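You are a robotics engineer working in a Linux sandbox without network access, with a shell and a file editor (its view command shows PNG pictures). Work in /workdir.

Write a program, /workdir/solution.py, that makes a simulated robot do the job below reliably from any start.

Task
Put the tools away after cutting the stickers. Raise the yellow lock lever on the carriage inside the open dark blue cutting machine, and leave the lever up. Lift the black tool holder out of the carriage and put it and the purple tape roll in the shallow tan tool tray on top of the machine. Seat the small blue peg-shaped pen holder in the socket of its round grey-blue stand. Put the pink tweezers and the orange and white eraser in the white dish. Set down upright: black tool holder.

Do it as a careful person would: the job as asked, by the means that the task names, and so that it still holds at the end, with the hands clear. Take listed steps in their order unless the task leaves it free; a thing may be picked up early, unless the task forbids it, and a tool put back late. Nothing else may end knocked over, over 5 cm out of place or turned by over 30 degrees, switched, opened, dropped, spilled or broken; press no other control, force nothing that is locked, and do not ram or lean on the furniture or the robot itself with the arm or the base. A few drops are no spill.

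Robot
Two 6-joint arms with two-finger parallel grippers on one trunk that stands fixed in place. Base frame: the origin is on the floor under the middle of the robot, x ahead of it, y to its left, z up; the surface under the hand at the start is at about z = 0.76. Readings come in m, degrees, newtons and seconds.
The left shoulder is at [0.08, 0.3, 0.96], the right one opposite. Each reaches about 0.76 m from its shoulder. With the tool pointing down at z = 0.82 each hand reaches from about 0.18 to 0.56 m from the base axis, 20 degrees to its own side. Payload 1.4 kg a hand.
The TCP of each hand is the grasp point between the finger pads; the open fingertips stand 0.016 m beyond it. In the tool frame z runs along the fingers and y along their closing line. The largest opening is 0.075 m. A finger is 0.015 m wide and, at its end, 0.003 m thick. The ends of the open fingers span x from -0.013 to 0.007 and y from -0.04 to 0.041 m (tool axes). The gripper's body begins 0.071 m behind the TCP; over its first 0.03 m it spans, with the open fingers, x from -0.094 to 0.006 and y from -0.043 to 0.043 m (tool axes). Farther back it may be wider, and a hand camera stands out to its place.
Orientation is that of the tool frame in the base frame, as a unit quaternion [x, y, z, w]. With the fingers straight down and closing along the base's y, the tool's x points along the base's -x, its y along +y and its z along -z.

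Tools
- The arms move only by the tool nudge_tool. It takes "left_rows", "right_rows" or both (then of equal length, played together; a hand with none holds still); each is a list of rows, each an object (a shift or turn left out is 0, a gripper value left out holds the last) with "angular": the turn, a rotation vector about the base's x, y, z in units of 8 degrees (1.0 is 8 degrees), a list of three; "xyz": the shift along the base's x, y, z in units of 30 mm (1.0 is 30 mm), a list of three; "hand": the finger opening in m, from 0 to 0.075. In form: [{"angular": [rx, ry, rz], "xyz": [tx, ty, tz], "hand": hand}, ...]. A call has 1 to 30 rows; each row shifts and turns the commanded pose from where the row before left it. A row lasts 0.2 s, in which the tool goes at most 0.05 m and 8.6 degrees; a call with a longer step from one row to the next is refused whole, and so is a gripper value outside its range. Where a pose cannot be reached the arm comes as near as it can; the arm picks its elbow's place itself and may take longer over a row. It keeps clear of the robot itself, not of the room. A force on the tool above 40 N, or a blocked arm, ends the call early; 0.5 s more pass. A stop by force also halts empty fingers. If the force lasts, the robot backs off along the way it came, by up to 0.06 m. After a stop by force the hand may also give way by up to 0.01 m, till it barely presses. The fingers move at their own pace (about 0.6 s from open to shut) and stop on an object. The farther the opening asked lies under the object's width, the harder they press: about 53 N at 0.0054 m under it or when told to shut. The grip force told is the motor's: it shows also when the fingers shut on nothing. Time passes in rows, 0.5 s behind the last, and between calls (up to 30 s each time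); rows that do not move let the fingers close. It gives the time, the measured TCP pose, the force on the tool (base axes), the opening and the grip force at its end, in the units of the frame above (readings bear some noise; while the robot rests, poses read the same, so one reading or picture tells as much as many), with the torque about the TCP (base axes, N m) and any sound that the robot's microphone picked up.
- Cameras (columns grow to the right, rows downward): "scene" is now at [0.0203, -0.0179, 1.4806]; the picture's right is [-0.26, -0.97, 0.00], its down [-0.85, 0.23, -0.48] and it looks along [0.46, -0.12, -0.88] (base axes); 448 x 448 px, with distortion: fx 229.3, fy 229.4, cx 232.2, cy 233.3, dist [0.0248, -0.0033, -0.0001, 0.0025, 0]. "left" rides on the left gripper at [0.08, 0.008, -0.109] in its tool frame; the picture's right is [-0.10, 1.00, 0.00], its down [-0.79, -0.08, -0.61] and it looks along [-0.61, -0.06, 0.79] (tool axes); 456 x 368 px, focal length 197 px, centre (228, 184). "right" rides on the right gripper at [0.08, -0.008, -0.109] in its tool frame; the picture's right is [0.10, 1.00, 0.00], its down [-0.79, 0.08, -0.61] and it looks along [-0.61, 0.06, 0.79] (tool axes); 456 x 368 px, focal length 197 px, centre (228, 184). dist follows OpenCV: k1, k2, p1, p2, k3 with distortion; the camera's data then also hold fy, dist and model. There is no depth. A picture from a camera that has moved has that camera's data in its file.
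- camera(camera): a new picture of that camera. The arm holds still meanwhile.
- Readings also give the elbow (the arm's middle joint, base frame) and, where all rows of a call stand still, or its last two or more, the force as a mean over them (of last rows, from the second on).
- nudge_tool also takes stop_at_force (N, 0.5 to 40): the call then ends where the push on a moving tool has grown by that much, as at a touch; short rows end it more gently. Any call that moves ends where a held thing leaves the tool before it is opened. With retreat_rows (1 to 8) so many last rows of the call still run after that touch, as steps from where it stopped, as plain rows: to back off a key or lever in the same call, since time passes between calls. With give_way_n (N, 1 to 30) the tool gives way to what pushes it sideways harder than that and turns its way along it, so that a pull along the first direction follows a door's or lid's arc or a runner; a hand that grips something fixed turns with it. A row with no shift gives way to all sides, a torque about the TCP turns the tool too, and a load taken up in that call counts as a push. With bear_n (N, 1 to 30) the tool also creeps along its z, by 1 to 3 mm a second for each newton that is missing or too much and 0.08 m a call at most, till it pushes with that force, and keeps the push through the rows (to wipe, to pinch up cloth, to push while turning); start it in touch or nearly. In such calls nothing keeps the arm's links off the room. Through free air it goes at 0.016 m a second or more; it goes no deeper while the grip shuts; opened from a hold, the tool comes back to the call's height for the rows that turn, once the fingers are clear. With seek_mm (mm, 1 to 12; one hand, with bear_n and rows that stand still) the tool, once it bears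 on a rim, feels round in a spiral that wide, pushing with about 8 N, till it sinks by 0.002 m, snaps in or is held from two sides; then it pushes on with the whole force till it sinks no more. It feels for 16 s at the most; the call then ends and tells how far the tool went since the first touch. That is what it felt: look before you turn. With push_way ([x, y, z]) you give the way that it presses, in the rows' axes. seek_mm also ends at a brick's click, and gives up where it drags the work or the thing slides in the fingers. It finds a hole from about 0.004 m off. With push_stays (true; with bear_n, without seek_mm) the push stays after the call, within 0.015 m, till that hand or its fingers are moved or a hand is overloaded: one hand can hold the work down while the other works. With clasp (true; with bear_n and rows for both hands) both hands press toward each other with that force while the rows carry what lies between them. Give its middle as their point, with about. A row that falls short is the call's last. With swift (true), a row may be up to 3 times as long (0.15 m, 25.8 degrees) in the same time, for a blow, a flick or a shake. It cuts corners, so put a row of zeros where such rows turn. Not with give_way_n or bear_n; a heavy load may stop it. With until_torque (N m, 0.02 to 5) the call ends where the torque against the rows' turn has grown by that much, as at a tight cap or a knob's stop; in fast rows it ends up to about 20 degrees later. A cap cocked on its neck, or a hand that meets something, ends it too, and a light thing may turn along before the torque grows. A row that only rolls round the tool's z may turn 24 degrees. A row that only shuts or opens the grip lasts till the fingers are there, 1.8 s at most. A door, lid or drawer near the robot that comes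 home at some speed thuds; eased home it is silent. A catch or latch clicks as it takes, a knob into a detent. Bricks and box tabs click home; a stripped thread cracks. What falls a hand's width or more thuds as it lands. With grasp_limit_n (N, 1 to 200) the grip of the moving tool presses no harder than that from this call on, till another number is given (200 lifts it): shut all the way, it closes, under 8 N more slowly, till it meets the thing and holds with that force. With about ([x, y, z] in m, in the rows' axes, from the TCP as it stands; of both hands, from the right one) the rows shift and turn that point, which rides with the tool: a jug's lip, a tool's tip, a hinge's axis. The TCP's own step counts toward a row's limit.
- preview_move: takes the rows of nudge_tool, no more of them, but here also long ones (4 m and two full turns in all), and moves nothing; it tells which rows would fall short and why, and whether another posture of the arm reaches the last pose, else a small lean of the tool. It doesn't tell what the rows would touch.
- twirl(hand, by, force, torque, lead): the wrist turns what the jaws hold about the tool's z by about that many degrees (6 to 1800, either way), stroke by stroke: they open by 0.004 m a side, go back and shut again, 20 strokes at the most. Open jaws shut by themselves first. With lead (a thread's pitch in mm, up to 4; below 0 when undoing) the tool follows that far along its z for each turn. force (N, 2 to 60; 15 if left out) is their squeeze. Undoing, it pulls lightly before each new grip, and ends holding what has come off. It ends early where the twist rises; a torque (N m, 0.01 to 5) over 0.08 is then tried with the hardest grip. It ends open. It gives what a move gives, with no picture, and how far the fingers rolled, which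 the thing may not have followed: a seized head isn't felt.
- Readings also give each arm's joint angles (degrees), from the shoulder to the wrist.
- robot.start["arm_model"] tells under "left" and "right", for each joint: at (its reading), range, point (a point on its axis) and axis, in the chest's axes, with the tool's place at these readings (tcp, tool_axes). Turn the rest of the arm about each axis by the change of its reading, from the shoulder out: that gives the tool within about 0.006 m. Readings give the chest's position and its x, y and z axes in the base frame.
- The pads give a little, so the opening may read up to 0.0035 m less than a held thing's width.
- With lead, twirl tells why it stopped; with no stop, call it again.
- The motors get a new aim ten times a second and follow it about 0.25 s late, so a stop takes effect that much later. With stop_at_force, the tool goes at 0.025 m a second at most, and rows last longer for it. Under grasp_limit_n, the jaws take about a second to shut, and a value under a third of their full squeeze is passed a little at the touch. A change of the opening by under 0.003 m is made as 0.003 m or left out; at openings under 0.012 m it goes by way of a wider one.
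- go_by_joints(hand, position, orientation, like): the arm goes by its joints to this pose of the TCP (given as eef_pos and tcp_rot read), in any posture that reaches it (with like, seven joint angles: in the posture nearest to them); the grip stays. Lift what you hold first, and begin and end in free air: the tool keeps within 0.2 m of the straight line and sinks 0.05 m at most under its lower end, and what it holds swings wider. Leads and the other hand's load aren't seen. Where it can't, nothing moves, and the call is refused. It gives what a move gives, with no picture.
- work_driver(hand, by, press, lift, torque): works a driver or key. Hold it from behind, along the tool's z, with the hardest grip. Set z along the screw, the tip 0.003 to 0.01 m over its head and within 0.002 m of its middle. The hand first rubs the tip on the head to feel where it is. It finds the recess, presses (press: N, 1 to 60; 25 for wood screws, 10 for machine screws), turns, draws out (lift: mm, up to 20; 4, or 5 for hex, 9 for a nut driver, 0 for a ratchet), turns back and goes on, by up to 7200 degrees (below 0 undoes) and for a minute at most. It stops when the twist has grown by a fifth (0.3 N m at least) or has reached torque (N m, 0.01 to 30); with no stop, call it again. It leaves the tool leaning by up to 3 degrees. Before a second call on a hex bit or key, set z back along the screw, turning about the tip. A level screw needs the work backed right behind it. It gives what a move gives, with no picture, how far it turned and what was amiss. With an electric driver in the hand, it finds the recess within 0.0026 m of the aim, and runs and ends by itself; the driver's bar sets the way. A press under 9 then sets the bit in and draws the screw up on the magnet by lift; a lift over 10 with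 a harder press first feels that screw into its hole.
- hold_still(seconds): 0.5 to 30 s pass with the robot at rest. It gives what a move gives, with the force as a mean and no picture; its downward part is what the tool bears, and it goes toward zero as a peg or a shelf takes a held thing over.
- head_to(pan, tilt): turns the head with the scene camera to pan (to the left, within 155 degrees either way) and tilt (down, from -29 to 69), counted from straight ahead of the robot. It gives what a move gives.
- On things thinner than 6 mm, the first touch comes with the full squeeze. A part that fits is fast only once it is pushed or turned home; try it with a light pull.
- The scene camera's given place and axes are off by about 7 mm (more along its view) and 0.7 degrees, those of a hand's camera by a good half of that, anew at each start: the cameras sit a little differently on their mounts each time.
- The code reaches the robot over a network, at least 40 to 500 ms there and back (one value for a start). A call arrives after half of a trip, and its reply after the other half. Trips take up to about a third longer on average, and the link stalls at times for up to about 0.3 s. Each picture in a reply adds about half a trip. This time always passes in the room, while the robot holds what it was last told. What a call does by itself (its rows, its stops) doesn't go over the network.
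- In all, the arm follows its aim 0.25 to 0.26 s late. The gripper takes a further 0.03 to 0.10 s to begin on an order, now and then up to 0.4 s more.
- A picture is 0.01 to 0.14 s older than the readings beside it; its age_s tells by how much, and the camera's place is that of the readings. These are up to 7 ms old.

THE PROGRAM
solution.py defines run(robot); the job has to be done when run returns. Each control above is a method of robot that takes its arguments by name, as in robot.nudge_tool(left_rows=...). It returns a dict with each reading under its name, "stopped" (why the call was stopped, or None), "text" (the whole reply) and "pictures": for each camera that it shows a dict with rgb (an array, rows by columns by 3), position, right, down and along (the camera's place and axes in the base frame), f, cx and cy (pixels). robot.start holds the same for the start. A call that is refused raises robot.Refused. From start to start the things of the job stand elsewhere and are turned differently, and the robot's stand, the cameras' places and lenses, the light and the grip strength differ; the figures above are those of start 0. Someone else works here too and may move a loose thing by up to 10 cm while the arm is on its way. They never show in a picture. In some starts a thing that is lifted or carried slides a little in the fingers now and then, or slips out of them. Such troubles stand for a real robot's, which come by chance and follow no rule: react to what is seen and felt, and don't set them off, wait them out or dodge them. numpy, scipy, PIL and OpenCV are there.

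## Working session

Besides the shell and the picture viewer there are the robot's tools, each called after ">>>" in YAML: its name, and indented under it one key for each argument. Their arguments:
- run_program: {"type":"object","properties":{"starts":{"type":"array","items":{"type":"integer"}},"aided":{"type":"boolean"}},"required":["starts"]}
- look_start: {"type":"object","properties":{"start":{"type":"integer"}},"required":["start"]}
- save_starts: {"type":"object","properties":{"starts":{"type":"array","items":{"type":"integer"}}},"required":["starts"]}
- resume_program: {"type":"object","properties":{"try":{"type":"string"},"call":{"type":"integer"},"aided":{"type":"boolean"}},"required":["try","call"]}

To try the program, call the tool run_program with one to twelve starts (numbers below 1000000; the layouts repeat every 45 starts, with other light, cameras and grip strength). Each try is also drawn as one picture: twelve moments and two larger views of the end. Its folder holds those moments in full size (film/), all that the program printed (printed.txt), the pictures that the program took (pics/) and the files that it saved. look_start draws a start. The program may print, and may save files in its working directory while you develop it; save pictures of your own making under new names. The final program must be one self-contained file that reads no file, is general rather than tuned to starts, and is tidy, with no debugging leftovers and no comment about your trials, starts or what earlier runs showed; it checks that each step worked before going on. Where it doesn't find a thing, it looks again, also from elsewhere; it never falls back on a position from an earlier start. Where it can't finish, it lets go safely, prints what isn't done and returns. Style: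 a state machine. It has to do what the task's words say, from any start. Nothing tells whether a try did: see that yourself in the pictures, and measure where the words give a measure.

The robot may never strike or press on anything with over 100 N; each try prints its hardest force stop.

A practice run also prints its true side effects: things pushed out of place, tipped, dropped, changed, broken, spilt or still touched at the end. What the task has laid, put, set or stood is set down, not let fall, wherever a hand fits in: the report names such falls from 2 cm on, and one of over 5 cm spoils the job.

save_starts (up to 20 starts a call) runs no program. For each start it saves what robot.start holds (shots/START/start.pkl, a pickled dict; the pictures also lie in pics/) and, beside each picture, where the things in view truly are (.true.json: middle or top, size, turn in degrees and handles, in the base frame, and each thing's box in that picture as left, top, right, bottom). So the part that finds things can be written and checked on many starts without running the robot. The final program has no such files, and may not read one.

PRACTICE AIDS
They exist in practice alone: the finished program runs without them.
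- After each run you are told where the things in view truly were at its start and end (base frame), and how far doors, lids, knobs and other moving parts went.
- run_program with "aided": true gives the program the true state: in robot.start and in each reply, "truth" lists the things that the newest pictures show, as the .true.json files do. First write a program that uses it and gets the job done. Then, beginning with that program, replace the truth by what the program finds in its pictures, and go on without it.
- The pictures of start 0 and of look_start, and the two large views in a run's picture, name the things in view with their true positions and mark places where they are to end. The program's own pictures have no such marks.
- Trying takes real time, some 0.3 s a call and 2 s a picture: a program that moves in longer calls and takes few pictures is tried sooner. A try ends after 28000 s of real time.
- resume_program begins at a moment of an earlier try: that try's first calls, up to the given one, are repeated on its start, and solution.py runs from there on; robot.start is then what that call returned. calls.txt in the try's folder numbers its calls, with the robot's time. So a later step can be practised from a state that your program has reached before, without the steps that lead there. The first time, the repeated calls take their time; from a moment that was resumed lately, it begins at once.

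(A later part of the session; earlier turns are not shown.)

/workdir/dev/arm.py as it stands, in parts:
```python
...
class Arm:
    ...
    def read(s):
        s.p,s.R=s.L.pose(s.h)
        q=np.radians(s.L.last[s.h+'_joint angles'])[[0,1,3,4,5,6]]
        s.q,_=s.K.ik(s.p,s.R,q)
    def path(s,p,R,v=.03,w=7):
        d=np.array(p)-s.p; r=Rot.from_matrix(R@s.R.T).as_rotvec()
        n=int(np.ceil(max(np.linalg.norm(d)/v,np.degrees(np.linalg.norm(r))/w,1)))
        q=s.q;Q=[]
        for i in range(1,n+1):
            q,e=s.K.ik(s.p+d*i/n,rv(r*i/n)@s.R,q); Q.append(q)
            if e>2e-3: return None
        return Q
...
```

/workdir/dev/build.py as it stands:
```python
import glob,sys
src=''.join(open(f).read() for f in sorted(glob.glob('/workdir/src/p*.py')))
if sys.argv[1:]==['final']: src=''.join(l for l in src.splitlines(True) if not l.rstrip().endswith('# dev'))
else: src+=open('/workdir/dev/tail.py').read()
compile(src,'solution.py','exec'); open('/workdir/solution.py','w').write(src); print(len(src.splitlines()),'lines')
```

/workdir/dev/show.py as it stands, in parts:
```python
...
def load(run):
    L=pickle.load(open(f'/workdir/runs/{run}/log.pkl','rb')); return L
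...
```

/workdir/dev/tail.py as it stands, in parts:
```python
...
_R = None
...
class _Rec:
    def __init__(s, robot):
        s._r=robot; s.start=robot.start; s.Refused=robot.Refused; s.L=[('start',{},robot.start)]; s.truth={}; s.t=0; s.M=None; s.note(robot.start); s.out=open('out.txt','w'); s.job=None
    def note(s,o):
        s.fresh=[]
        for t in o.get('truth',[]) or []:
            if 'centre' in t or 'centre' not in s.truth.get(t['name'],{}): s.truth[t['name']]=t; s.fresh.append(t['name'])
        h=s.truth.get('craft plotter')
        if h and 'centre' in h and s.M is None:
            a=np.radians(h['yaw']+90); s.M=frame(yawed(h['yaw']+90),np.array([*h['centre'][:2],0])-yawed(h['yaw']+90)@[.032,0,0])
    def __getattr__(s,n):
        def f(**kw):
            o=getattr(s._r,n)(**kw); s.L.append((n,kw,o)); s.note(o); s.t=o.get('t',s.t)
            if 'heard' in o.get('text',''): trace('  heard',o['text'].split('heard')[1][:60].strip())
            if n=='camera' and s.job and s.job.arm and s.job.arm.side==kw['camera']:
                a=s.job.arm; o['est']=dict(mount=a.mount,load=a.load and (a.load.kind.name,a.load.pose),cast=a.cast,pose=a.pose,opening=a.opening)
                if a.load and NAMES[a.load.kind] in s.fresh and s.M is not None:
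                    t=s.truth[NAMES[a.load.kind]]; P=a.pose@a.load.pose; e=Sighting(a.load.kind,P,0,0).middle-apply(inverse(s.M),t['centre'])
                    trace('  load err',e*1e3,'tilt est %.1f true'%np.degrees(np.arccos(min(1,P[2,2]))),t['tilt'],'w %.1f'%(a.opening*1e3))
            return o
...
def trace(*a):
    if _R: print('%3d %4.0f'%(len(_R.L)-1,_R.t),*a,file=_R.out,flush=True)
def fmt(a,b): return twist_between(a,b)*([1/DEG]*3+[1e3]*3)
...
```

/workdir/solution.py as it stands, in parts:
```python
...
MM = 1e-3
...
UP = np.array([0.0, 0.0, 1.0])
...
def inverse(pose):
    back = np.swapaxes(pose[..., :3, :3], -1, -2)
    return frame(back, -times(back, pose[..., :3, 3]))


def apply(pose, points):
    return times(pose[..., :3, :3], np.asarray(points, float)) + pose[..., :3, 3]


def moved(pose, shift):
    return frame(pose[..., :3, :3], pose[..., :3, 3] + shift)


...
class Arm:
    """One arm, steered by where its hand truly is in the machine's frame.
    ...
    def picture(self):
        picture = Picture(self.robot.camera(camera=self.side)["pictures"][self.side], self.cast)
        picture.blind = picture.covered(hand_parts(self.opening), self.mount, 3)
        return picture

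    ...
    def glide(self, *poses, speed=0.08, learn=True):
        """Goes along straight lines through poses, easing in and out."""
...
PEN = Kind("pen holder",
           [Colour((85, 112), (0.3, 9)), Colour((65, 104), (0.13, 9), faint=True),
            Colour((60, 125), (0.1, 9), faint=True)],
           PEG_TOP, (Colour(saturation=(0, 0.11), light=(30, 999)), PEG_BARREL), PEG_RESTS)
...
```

View /workdir/view/a.png

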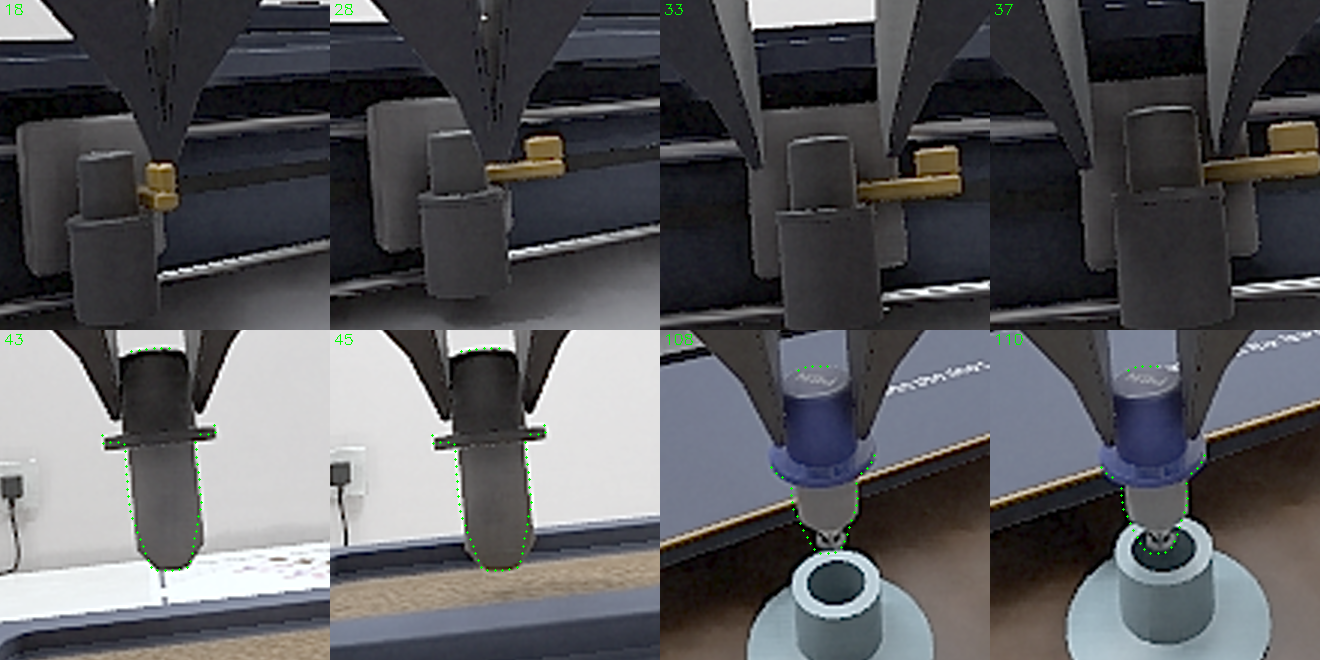

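```bash
cd /workdir; grep -n "" runs/010_start7/calls.txt | sed -n '108,116p' | cut -c1-120; python - <<'E'
s=open('dev/tail.py').read()
s=s.replace("s.t=0; s.M=None; s.note(robot.start);","""s.t=0; s.M=None; s.old=[]
        import os
        if os.path.exists('/workdir/dev/replay.txt'):
            r,n=open('/workdir/dev/replay.txt').read().split(); s.old=_pickle.load(open(f'/workdir/runs/{r}/log.pkl','rb'))[:int(n)+1]; s.start=s.old[0][2]; s.L=[s.old[0]]
        s.note(s.start);""")
s=s.replace("o=getattr(s._r,n)(**kw); s.L.append((n,kw,o));","""
            if len(s.L)<len(s.old):
                assert s.old[len(s.L)][0]==n,(len(s.L),n,s.old[len(s.L)][0]); o=s.old[len(s.L)][2]
                if isinstance(o,str): s.L.append((n,kw,o)); raise s.Refused(o)
            else:
                try: o=getattr(s._r,n)(**kw)
                except s.Refused as e: s.L.append((n,kw,str(e))); raise
            s.L.append((n,kw,o));""".lstrip())
s=s.replace("s.note(s.start); s.out","s.note(s.start); s.out")
open('dev/tail.py','w').write(s)
E
python dev/build.py; echo "010_start7 113" > dev/replay.txt; cat >> solution.py <<'E'
_td=Arm.touch_down
def _exp(self,pose,beyond):
    if self.load is None or self.load.kind is not PEN: return _td(self,pose,beyond)
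    for h in (26,22,19,16,13,10,7,3,-1,-4):
        T=moved(pose,h*MM*UP); self.glide(T,speed=.015,learn=False); self.picture(); t=_R.truth
        trace('H',h,fmt(pose,self.pose),'pen',apply(inverse(_R.M),t['pen holder']['centre'])*1e3,t['pen holder']['tilt'],'stand',apply(inverse(_R.M),t['holder stand']['centre'])*1e3,_R.L[-2][2]['left_ft_force'])
    raise SystemExit
Arm.touch_down=_exp
_run=run
def run(robot):
    try: _run(robot)
    except SystemExit: pass
E
```

```text
108:108 220.5 s camera
109:109 222.6 s nudge_tool
110:110 222.9 s camera
111:111 224.4 s nudge_tool
112:112 225.6 s nudge_tool
113:113 226.8 s nudge_tool
114:114 229.9 s nudge_tool
115:115 231.1 s nudge_tool
116:116 232.5 s nudge_tool
1592 lines
```

```bash
cd /workdir; ls; ls dev src runs; wc -l src/*.py; cat dev/replay.txt; cat dev/build.py; cat dev/tail.py
```

```text
dev
pics
runs
shots
solution.py
src
src_bak1
start0
view
dev:
__pycache__
arm.py
ba.py
ba2.py
ba4.pkl
build.py
core.py
data.py
grip.py
grip2.py
harness.py
hough.py
jan.py
kin.py
lib.py
mach.py
model.pkl
mont.py
mounts.pkl
ortho.py
reach.py
replay.txt
rows.pkl
rows2.pkl
sfm.py
show.py
t1.py
t10.py
t11.py
t12.py
t13.py
t14.py
t2.py
t3.py
t4.py
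t5.py
t6.py
t7.py
t8.py
t9.py
tab.py
tail.py
truth.py
vis.py

runs:
002_start1
005_start0
006_start1
007_start4
008_start23
008_start29
008_start3
008_start30
008_start37
008_start7
009_start7
010_start7

src:
p1_geometry.py
p2_pictures.py
p3_models.py
p4_arm.py
p5_things.py
p6_planning.py
p7_job.py
   91 src/p1_geometry.py
  231 src/p2_pictures.py
   96 src/p3_models.py
  263 src/p4_arm.py
  183 src/p5_things.py
  259 src/p6_planning.py
  408 src/p7_job.py
 1531 total
010_start7 113
import glob,sys
src=''.join(open(f).read() for f in sorted(glob.glob('/workdir/src/p*.py')))
if sys.argv[1:]==['final']: src=''.join(l for l in src.splitlines(True) if not l.rstrip().endswith('# dev'))
else: src+=open('/workdir/dev/tail.py').read()
compile(src,'solution.py','exec'); open('/workdir/solution.py','w').write(src); print(len(src.splitlines()),'lines')


# ---- development only
import pickle as _pickle, time as _time
np.set_printoptions(precision=1, suppress=True, linewidth=170)
_R = None
NAMES = {HOLDER:'contour holder',TAPE:'washi tape',PEN:'pen holder',TWEEZERS:'craft tweezers',ERASER:'eraser',STAND:'holder stand',DISH:'sorting dish'}
class _Rec:
    def __init__(s, robot):
        s._r=robot; s.start=robot.start; s.Refused=robot.Refused; s.L=[('start',{},robot.start)]; s.truth={}; s.t=0; s.M=None; s.old=[]
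        import os
        if os.path.exists('/workdir/dev/replay.txt'):
            r,n=open('/workdir/dev/replay.txt').read().split(); s.old=_pickle.load(open(f'/workdir/runs/{r}/log.pkl','rb'))[:int(n)+1]; s.start=s.old[0][2]; s.L=[s.old[0]]
        s.note(s.start); s.out=open('out.txt','w'); s.job=None
    def note(s,o):
        s.fresh=[]
        for t in o.get('truth',[]) or []:
            if 'centre' in t or 'centre' not in s.truth.get(t['name'],{}): s.truth[t['name']]=t; s.fresh.append(t['name'])
        h=s.truth.get('craft plotter')
        if h and 'centre' in h and s.M is None:
            a=np.radians(h['yaw']+90); s.M=frame(yawed(h['yaw']+90),np.array([*h['centre'][:2],0])-yawed(h['yaw']+90)@[.032,0,0])
    def __getattr__(s,n):
        def f(**kw):
            if len(s.L)<len(s.old):
                assert s.old[len(s.L)][0]==n,(len(s.L),n,s.old[len(s.L)][0]); o=s.old[len(s.L)][2]
                if isinstance(o,str): s.L.append((n,kw,o)); raise s.Refused(o)
            else:
                try: o=getattr(s._r,n)(**kw)
                except s.Refused as e: s.L.append((n,kw,str(e))); raise
            s.L.append((n,kw,o)); s.note(o); s.t=o.get('t',s.t)
            if 'heard' in o.get('text',''): trace('  heard',o['text'].split('heard')[1][:60].strip())
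            if n=='camera' and s.job and s.job.arm and s.job.arm.side==kw['camera']:
                a=s.job.arm; o['est']=dict(mount=a.mount,load=a.load and (a.load.kind.name,a.load.pose),cast=a.cast,pose=a.pose,opening=a.opening)
                if a.load and NAMES[a.load.kind] in s.fresh and s.M is not None:
                    t=s.truth[NAMES[a.load.kind]]; P=a.pose@a.load.pose; e=Sighting(a.load.kind,P,0,0).middle-apply(inverse(s.M),t['centre'])
                    trace('  load err',e*1e3,'tilt est %.1f true'%np.degrees(np.arccos(min(1,P[2,2]))),t['tilt'],'w %.1f'%(a.opening*1e3))
            return o
        return f
def trace(*a):
    if _R: print('%3d %4.0f'%(len(_R.L)-1,_R.t),*a,file=_R.out,flush=True)
def fmt(a,b): return twist_between(a,b)*([1/DEG]*3+[1e3]*3)
def describe(P):
    z=P[:3,2]; h=np.degrees(np.arctan2(-P[0,1],P[1,1])); l=np.degrees(np.arctan2(z[:2]@[np.cos(h*DEG),np.sin(h*DEG)],-z[2])); return '%.0f/%.0f'%(h,l)+('/r%.0f'%np.degrees(np.arcsin(P[2,1])) if abs(P[2,1])>.05 else '')
def trace_thing(job,s):
    t=_R.truth.get(NAMES[s.kind]) if _R else None; e=''
    if t and _R.M is not None and ('centre' in t or 'top' in t): e='err %s'%((s.middle-apply(inverse(_R.M),t.get('centre',t.get('top'))))[:2]*1e3)
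    trace('  saw',s.kind.name,'%.2f'%s.score,np.round(s.middle*1e3).astype(int),'hd %.0f'%heading_of(s.pose),'' if s.upright else 'LYING',e)
def run(robot):
    global _R
    _R=_Rec(robot); t0=_time.process_time()
    try:
        _R.job=Job(_R); _R.job.run()
    except Exception:
        import traceback; trace(traceback.format_exc()); raise
    finally:
        trace('cpu %.0f'%(_time.process_time()-t0))
        if _R.M is not None:
            for k,n in NAMES.items():
                t=_R.truth.get(n,{})
                if 'centre' in t: trace('last',n,np.round(apply(inverse(_R.M),t['centre'])*1e3),t.get('tilt'))
        _pickle.dump(_R.L,open('log.pkl','wb'))
```

```bash
cd /workdir; cat src/p1*.py src/p2*.py src/p3*.py
```

```text
from collections import Counter
from itertools import product

import cv2
import numpy as np
from scipy.ndimage import gaussian_filter1d
from scipy.spatial.transform import Rotation

MM = 1e-3
DEG = np.pi / 180
UP = np.array([0.0, 0.0, 1.0])


# ---------------------------------------------------------------- geometry
# Poses are 4 x 4 matrices, twists are (turn, shift); both may come in batches.

def unit(vector):
    vector = np.asarray(vector, float)
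    return vector / (np.linalg.norm(vector, axis=-1, keepdims=True) + 1e-12)


def turn(vector):
    vector = np.asarray(vector, float)
    return Rotation.from_rotvec(vector.reshape(-1, 3).copy()).as_matrix().reshape(vector.shape + (3,))


def frame(rotation=np.eye(3), origin=np.zeros(3)):
    batch = np.broadcast_shapes(np.shape(rotation)[:-2], np.shape(origin)[:-1])
    pose = np.zeros(batch + (4, 4))
    pose[..., :3, :3], pose[..., :3, 3], pose[..., 3, 3] = rotation, origin, 1
    return pose


def times(matrix, vector):
    return np.einsum("...ij,...j->...i", matrix, vector)


def inverse(pose):
    back = np.swapaxes(pose[..., :3, :3], -1, -2)
    return frame(back, -times(back, pose[..., :3, 3]))


def apply(pose, points):
    return times(pose[..., :3, :3], np.asarray(points, float)) + pose[..., :3, 3]


def moved(pose, shift):
    return frame(pose[..., :3, :3], pose[..., :3, 3] + shift)


def twisted(pose, twist, pivot=None):
    """The pose turned about the pivot (by default its own origin), then shifted."""
    pivot = pose[..., :3, 3] if pivot is None else pivot
    rotation = turn(twist[..., :3])
    return frame(rotation, pivot - times(rotation, pivot) + twist[..., 3:]) @ pose


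def twist_between(start, end):
    rotation = end[..., :3, :3] @ np.swapaxes(start[..., :3, :3], -1, -2)
    vector = Rotation.from_matrix(rotation.reshape(-1, 3, 3)).as_rotvec()
    return np.concatenate([vector.reshape(rotation.shape[:-1]), end[..., :3, 3] - start[..., :3, 3]], -1)


def doubt_of(angle, length):
    """The covariance of a twist, from its spread in degrees and mm (one value or three each)."""
    return np.diag(np.r_[np.ones(3) * angle * DEG, np.ones(3) * length * MM] ** 2 + 1e-14)


def yawed(heading):
    return turn(np.multiply.outer(heading, UP) * DEG)


def heading_of(pose):
    return np.arctan2(pose[1, 0], pose[0, 0]) / DEG


def aim(heading, lean):
    """Tool axes: the fingers swing from straight down toward the heading (degrees)."""
    return yawed(heading) @ turn(np.multiply.outer(lean, [0, -DEG, 0])) @ np.diag([-1.0, 1.0, -1.0])


def cuboid(xs, ys, zs):
    """The corners of a box, from its extents in mm."""
    return np.array([(x, y, z) for x in xs for y in ys for z in zs]) * MM


def lathe(*rings):
    """Points round a convex turned part, from (radius, height) pairs in mm."""
    angles = np.arange(0, 360, 10) * DEG
    return np.concatenate([np.c_[r * np.cos(angles), r * np.sin(angles), angles * 0 + z]
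                           for r, z in rings]) * MM


# ---------------------------------------------------------------- pictures

def colour_cast(rgb):
    """The camera's gain in each colour, from the bright grey parts of a picture."""
    pixels = np.asarray(rgb, float).reshape(-1, 3) + 1
    light = pixels.mean(1)
    grey = (pixels.max(1) < 250) & (np.ptp(pixels, axis=1) < 0.25 * light)
    if grey.sum() < 500:
        return np.ones(3)
    grey &= light >= np.percentile(light[grey], 60)
    return np.median(pixels[grey] / light[grey, None], axis=0)


def sample(image, pixels):
    flat = pixels.reshape(-1, 2).astype(np.float32)
    grid = np.r_[flat, np.zeros((1024 - len(flat) % 1024, 2), np.float32)].reshape(-1, 1024, 2)
    values = cv2.remap(image, grid, None, cv2.INTER_LINEAR, borderMode=cv2.BORDER_REPLICATE)
    depth = image.shape[2:]
    return values.reshape(-1, *depth)[:len(flat)].reshape(pixels.shape[:-1] + depth)


class Picture:
    """A picture as three layers (light, red - green, blue - green), with its camera."""

    def __init__(self, shot, cast):
        rgb = (np.asarray(shot["rgb"]) / cast).astype(np.float32)
        self.layers = np.dstack([rgb.mean(2), rgb[..., 0] - rgb[..., 1], rgb[..., 2] - rgb[..., 1]])
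        axes = Rotation.from_matrix(np.c_[shot["right"], shot["down"], shot["along"]])
        self.pose = frame(axes.as_matrix(), shot["position"])
        self.focal = np.array([shot["f"], shot.get("fy", shot["f"])])
        self.centre = np.array([shot["cx"], shot["cy"]]) - 0.5
        self.distortion = np.array(shot.get("dist", np.zeros(5)), float)
        self.blind = np.zeros(rgb.shape[:2], bool)

    def pixels(self, points, camera):
        """Where points fall, given the camera's pose in their frame; far off if behind it."""
        local = (points - camera[:3, 3]) @ camera[:3, :3]
        flat = np.clip(local[..., :2] / np.maximum(local[..., 2:], 1e-4), -3, 3)
        if self.distortion.any():
            k1, k2, p1, p2, k3 = self.distortion
            x, y = np.moveaxis(np.clip(flat, -1.6, 1.6), -1, 0)
            r = x * x + y * y
            radial = 1 + r * (k1 + r * (k2 + r * k3))
            flat = np.stack([x * radial + 2 * p1 * x * y + p2 * (r + 2 * x * x),
                             y * radial + 2 * p2 * x * y + p1 * (r + 2 * y * y)], -1)
        return flat * self.focal + self.centre

    def hits(self, pixel, height):
        """Where the ray through a pixel meets a level plane."""
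        flat = cv2.undistortPoints(np.float64([[(pixel - self.centre) / self.focal]]), np.eye(3), self.distortion)
        ray = self.pose[:3, :3] @ np.r_[flat.ravel(), 1]
        distance = (height - self.pose[2, 3]) / (ray[2] or 1e-9)
        return self.pose[:3, 3] + ray * (distance if distance > 0 else 1e3)

    def shows(self, pixels, border=3):
        size = np.array(self.blind.shape[::-1])
        inside = ((pixels > border) & (pixels < size - 1 - border)).all(-1)
        index = np.where(inside[..., None], pixels + 0.5, 0).astype(int)
        return inside & ~self.blind[index[..., 1], index[..., 0]]

    def covered(self, parts, camera, margin=0, window=np.s_[0:, 0:]):
        """The pixels (of a window) that convex parts cover."""
        mask = np.zeros(self.blind[window].shape, np.uint8)
        for part in parts:
            part = part[apply(inverse(camera), part)[:, 2] > 0.01]
            if len(part) > 2:
                pixels = self.pixels(part, camera) - [window[1].start, window[0].start]
                cv2.fillConvexPoly(mask, cv2.convexHull(np.round(pixels * 8).astype(np.int32)), 1, shift=3)
        return cv2.dilate(mask, np.ones((2 * margin + 1,) * 2, np.uint8)) > 0


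class Edges:
    """Straight edges of a body, each with the contrast expected across it.

    A row holds both ends in mm, the contrast in the three layers, and 1 for a
    thin line or 0 for a step. The blocks are boxes that may hide the edges.
    """

    def __init__(self, rows, blocks=()):
        rows = np.array(rows, float)
        self.start, self.end = rows[:, :3] * MM, rows[:, 3:6] * MM
        self.contrast, self.thin = rows[:, 6:9], rows[:, 9] > 0
        self.blocks = np.reshape(blocks, (-1, 2, 3)) * MM

    def samples(self, picture, camera, gap):
        """Visible points about a gap (pixels) apart: edge numbers, places, normals in the picture."""
        points = np.linspace(self.start, self.end, 120, axis=1)
        pixels = picture.pixels(points, camera)
        steps = np.gradient(pixels, axis=1)
        keep = picture.shows(pixels, 4)
        run = np.cumsum(np.linalg.norm(steps, axis=2) * keep, axis=1)
        keep &= np.diff((run / gap + 0.5).astype(int), axis=1, prepend=0) > 0
        edge, place = np.nonzero(keep)
        rays = points[edge, place] - camera[:3, 3]
        bounds = (self.blocks[:, :, None] - camera[:3, 3]) / np.where(rays == 0, 1e-9, rays)
        enter, leave = bounds.min(1).max(-1), bounds.max(1).min(-1)
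        hidden = (enter < leave) & (leave > 0) & ((1 - enter) * np.linalg.norm(rays, axis=1) > 4 * MM)
        edge, place = edge[~hidden.any(0)], place[~hidden.any(0)]
        normals = unit(steps[edge, place])[:, ::-1] * [-1, 1]
        return edge, points[edge, place], normals, self.contrast[edge], self.thin[edge]


class Outline:
    """The outline of a thing made of convex parts, with its contrast to what lies behind."""

    def __init__(self, parts, contrast):
        self.parts, self.contrast = parts, np.array(contrast, float)

    def samples(self, picture, camera, gap):
        found, hulls = [], []
        for number, part in enumerate(self.parts):
            pixels = picture.pixels(part, camera).astype(np.float32)
            ring = cv2.convexHull(pixels, returnPoints=False)[:, 0]
            hulls.append(pixels[ring])
            ring = np.r_[ring, ring[0]]
            steps = np.diff(pixels[ring], axis=0)
            run = np.r_[0, np.cumsum(np.linalg.norm(steps, axis=1))]
            for length in np.arange(gap / 4, run[-1], max(gap / 2, run[-1] / 50)):
                i = np.searchsorted(run, length) - 1
                share = (length - run[i]) / (run[i + 1] - run[i])
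                point = part[ring[i]] + share * (part[ring[i + 1]] - part[ring[i]])
                found.append((number, *point, -steps[i, 1], steps[i, 0]))
        found = np.reshape(found, (-1, 6))
        pixels = picture.pixels(found[:, 1:4], camera)
        keep = picture.shows(pixels)
        for number, hull in enumerate(hulls):
            depth = np.array([cv2.pointPolygonTest(hull, tuple(p), True) for p in pixels])
            keep &= (found[:, 0] == number) | (depth < -0.7)
        found = found[keep]
        sector = (np.arctan2(found[:, 5], found[:, 4]) / (45 * DEG) + 4).astype(int)
        return (sector, found[:, 1:4], unit(found[:, 4:]), np.tile(self.contrast, (len(found), 1)),
                np.zeros(len(found), bool))


def contrast_profiles(picture, pixels, normals, thin, reach):
    """The contrast in each layer, and the brightness, at half-pixel steps across edges."""
    offsets = np.arange(-reach - 4, reach + 4.01, 0.5)
    along = np.linspace(-2, 2, 5)[:, None] * (normals[:, ::-1] * [1, -1])[:, None, None]
    grid = pixels[:, None, None] + offsets[:, None, None] * normals[:, None, None] + along
    profile = sample(picture.layers, grid).mean(2)
    step = 4.5 * gaussian_filter1d(profile, 1.8, axis=1, order=1)
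    line = -14 * gaussian_filter1d(profile, 2.6, axis=1, order=2, truncate=6)
    light = gaussian_filter1d(profile[..., 0], 5, axis=1) + 15
    return offsets, np.where(thin[:, None, None], line, step), light


def find_edges(body, picture, camera, reach):
    """Searches across the body's edges for the contrast that they should have."""
    edge, points, normals, contrast, thin = body.samples(picture, camera, 7)
    pixels = picture.pixels(points, camera)
    if not len(edge):
        return edge, points, pixels, normals, thin
    offsets, profile, light = contrast_profiles(picture, pixels, normals, thin, reach)
    response = np.einsum("nok,nk->no", profile, contrast) / (contrast ** 2).sum(1)[:, None]
    before, peak, after = response[:, :-2], response[:, 1:-1], response[:, 2:]
    offsets, strength = offsets[1:-1], peak / light[:, 1:-1]
    fits = (peak > before) & (peak >= after) & (strength > 0.35) & (abs(offsets) <= reach)
    merit = fits * np.minimum(strength, 1) * np.exp(-0.5 * (offsets / reach) ** 2)
    exact = offsets + 0.25 * (before - after) / np.minimum(before - 2 * peak + after, -1e-6)
    best = np.arange(len(edge)), merit.argmax(1)
    return edge, points, pixels + exact[best][:, None] * normals, normals, fits[best]


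class Match:
    """A camera pose in a body's frame, refined until the body's edges lie on the picture's.

    The pose is sought as a twist from the guess about the pivot; doubt is that
    twist's covariance. The score is the share of the visible edges that was found.
    """

    def __init__(self, body, picture, guess, doubt, pivot, twist=np.zeros(6), reaches=(5, 3, 2, 2)):
        self.twist, self.score, self.count = twist, 0.0, 0
        self.camera = twisted(guess, twist, pivot)
        trust = np.linalg.inv(doubt)
        for reach in reaches:
            edge, points, seen, normals, found = find_edges(body, picture, self.camera, reach)
            if found.sum() < 8:
                return
            edge, points, seen, normals = edge[found], points[found], seen[found], normals[found]

            def misses(trial):
                return ((picture.pixels(points, twisted(guess, trial, pivot)) - seen) * normals).sum(1)

            for _ in range(3):
                miss = misses(self.twist)
                slope = np.array([misses(self.twist + d) - miss for d in np.eye(6) * 1e-5]).T / 1e-5
                weight = 1 / (0.4 ** 2 * (1 + np.bincount(edge)[edge] / 8) * (1 + (4 * miss / reach) ** 2))
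                self.information = slope.T @ (weight[:, None] * slope)
                self.twist = self.twist - np.linalg.solve(self.information + trust,
                                                          slope.T @ (weight * miss) + trust @ self.twist)
            self.camera = twisted(guess, self.twist, pivot)
        self.count = int((abs(misses(self.twist)) < 1.2).sum())
        self.score = self.count / len(found)


def rough_twists(body, picture, guess, doubt, pivot):
    """A few distinct twists that lay the edges roughly right, by a shrinking random search."""
    edge, points, normals, contrast, thin = body.samples(picture, guess, 14)
    if len(edge) < 8:
        return []
    random = np.random.default_rng(0)
    scale = np.linalg.cholesky(doubt).T
    weight = np.bincount(edge)[edge] ** -0.5
    contrast = contrast / (contrast ** 2).sum(1)[:, None]
    trials = np.r_[np.zeros((1, 6)), random.normal(size=(3000, 6))]
    for blur, step in ((2.5, 0.3), (1.8, 0.15), (1.2, 0.07), (1.0, 0)):
        twists = trials @ scale
        turned = np.einsum("kji,knj->kni", turn(twists[:, :3]), points - pivot - twists[:, None, 3:])
        pixels = picture.pixels(turned + pivot, guess)
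        layers = cv2.GaussianBlur(picture.layers, (0, 0), blur)
        before, on, after = (sample(layers, pixels + s * (1.3 * blur + 0.5) * normals) for s in (-1, 0, 1))
        seen = np.where(thin[:, None], (2 * on - before - after) * 0.8 * blur, (after - before) * 1.1)
        response = (seen * contrast).sum(2) / ((before + on + after)[..., 0] / 3 + 15)
        merit = (np.clip(response, -0.3, 0.9) * picture.shows(pixels)) @ weight / weight.sum()
        trials = trials[np.argsort(0.003 * (trials ** 2).sum(1) - merit)]
        if step:
            trials = np.r_[trials[:60], np.repeat(trials[:60], 20, 0) + step * random.normal(size=(1200, 6))]
    distinct = []
    for trial in trials[:400]:
        if len(distinct) < 4 and all(abs(trial - other).max() > 0.4 for other in distinct):
            distinct.append(trial)
    return [trial @ scale for trial in distinct]


def search(body, picture, guess, doubt, pivot):
    """The best match of a body that may lie many pixels from where it is expected."""
    twists = rough_twists(body, picture, guess, doubt, pivot) or [np.zeros(6)]
    return max((Match(body, picture, guess, doubt, pivot, twist) for twist in twists),
               key=lambda match: match.score * match.count)


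# ---------------------------------------------------------------- the machine and the hand
# All places are in the machine's frame: x into the machine from the axis of the
# carriage's sleeve, y to the left from its middle, z up from the floor.

TABLE = 0.76
COVER_TOP = 0.7955
TRAY_FLOOR = 0.886
SLEEVE = np.array([0.0, 0.010, 0.804])
LEVER_PIVOT = np.array([0.013, -0.0045, 0.0])
LEVER_OPEN = 75
WRIST = np.array([-0.044, 0.0, -0.165])

MACHINE = Edges([
    (-65.6, 225, 795.7, -65.6, -225, 795.7, 0.87, -0.08, 0.19, 0),        # cover, hinge side
    (-202.7, 208, 795, -202.7, -208, 795, 0.79, 0.19, -0.34, 1),          # cover, orange strip
    (-195, 229.1, 795.5, -78, 229.1, 795.5, 0.3, -0.14, 0.21, 0),         # cover, ends
    (-78, -228.8, 795.5, -195, -228.8, 795.5, 0.3, -0.14, 0.21, 0),
    (-181, 173.2, 795.8, -79, 173.2, 795.8, 0.53, 0, -0.03, 1),           # cover, white lines
    (-181, -172.7, 795.8, -79, -172.7, 795.8, 0.53, 0, -0.03, 1),
    (-42.7, 215, 792, -42.7, -215, 792, -0.94, 0.03, -0.04, 0),           # bed
    (28.4, 150, 805.2, 28.4, -150, 805.2, 1.09, -0.02, 0.02, 1),          # feed rod
    (13.3, 210, 876, 13.3, -210, 876, -0.55, 0.04, -0.13, 0),             # housing, lip
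    (22.8, 210, 893.2, 22.8, -20, 893.2, -0.79, 0.04, -0.09, 0),          # housing, top
    (14.1, 230.8, 806, 14.1, 230.8, 872, -0.43, -0.09, 0.14, 0),          # side panels
    (14.1, -229.9, 872, 14.1, -229.9, 806, -0.62, -0.09, 0.17, 0),
    (22, 231.6, 894, 112, 231.6, 894, -0.32, -0.09, 0.18, 0),
    (107.5, 192, 887, 107.5, 8, 887, 0.65, 0.12, -0.17, 0),               # tray, back
    (-29, 182, 801.7, -29, 222, 801.7, 0.6, -0.02, 0.02, 0),              # mat guides
    (-29, -222, 801.7, -29, -182, 801.7, 0.6, -0.02, 0.02, 0),
    (23.3, -45, 905.2, 23.3, -215, 905.2, -0.82, 0.04, -0.07, 0),         # control panel
], blocks=[
    (-13, -12, 800, 13, 24, 853), (17, -16, 818, 36, 35, 866), (17, -228, 879, 34, 228, 891),
    (-29, 233, 760, 120, 266, 891), (-29, -266, 760, 120, -233, 891), (-54, 233, 760, 0, 266, 834),
    (-54, -266, 760, 0, -233, 834), (27, -222, 897, 116, -32, 904),
])

MACHINE_PARTS = [cuboid((-203, -60), (-229, 229), (785, 796)),
                 np.r_[cuboid((-65, 140), (-266, 266), (760, 840)), cuboid((-40, 140), (-266, 266), [895])],
                 cuboid((22, 125), (-225, -28), (895, 927))]


def finger_edges(opening):
    """The outline of both fingers in the tool frame, as the hand's camera sees it."""
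    rows = []
    for start, end, contrast in (((-42.4, 1.7, -25.4), (-10.9, -0.2, 9.6), -1),
                                 ((7.2, 18.1, -40.8), (6.6, 4.5, -5.9), 1),
                                 ((6.8, 4.5, 0.6), (6.9, 1.6, 14.4), 1)):
        start, end = np.array([start, end]) + [0, opening / MM / 2, 0]
        rows.append((*start, *end, contrast, 0, 0, 0))
        rows.append((*end * [1, -1, 1], *start * [1, -1, 1], contrast, 0, 0, 0))
    return Edges(rows)


def hand_parts(opening):
    """The gripper's body and its two fingers as convex parts in the tool frame."""
    sections = (((-10, 7), (0, 2), [16]), ((-22, 7), (0, 5), [-4]),
                ((-52, 7), (0, 20), [-42]), ((-70, 7), (0, 24), [-70]))
    finger = np.concatenate([cuboid(*section) for section in sections]) + [0, opening / 2, 0]
    return [cuboid((-94, 8), (-47, 47), (-85, -69)), finger, finger * [1, -1, 1]]


def top_view(picture, camera, height, xs, ys):
    """The picture laid on a level plane: its layers, and where they are valid."""
    pixels = picture.pixels(np.stack([*np.meshgrid(xs, ys, indexing="ij"),
                                      np.full((len(xs), len(ys)), height)], -1), camera)
    return sample(cv2.GaussianBlur(picture.layers, (0, 0), 0.7), pixels), picture.shows(pixels, 0)


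def tints(layers):
    """Light, and the red and blue tints relative to it."""
    light = layers[..., 0]
    return light, layers[..., 1] / (light + 10), layers[..., 2] / (light + 10)


def find_machine(picture):
    """The robot's base in the machine's frame, found by the blue cover; None if it isn't seen."""
    grid = np.arange(-1.1, 1.1, 0.01)
    candidates = []
    for heading in range(-90, 91, 3):
        base = frame(yawed(-heading))
        layers, valid = top_view(picture, base @ picture.pose, COVER_TOP, grid, grid)
        light, red, blue = tints(layers)
        cover = (valid & (blue > 0.1) & (red < 0.02) & (light > 25)).astype(np.float32)
        merit = cv2.blur(cover, (45, 13)) * 2.5 - cv2.blur(cover, (51, 19)) * 2.5 * 0.9
        row, column = np.unravel_index(merit.argmax(), merit.shape)
        candidates.append((merit.max(), heading, moved(base, [-0.134 - grid[row], -grid[column], 0])))
    middle = np.array([-0.08, 0.0, 0.82])
    for _, _, base in sorted(candidates, reverse=True)[:4]:
        match = search(MACHINE, picture, base @ picture.pose, doubt_of((1, 1, 2.5), 12), middle)
        if match.score > 0.5 and match.count > 60:
            base = match.camera @ inverse(picture.pose)
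            level = yawed(heading_of(base))
            return frame(level, (middle - level @ apply(inverse(base), middle)) * [1, 1, 0])
    return None
```

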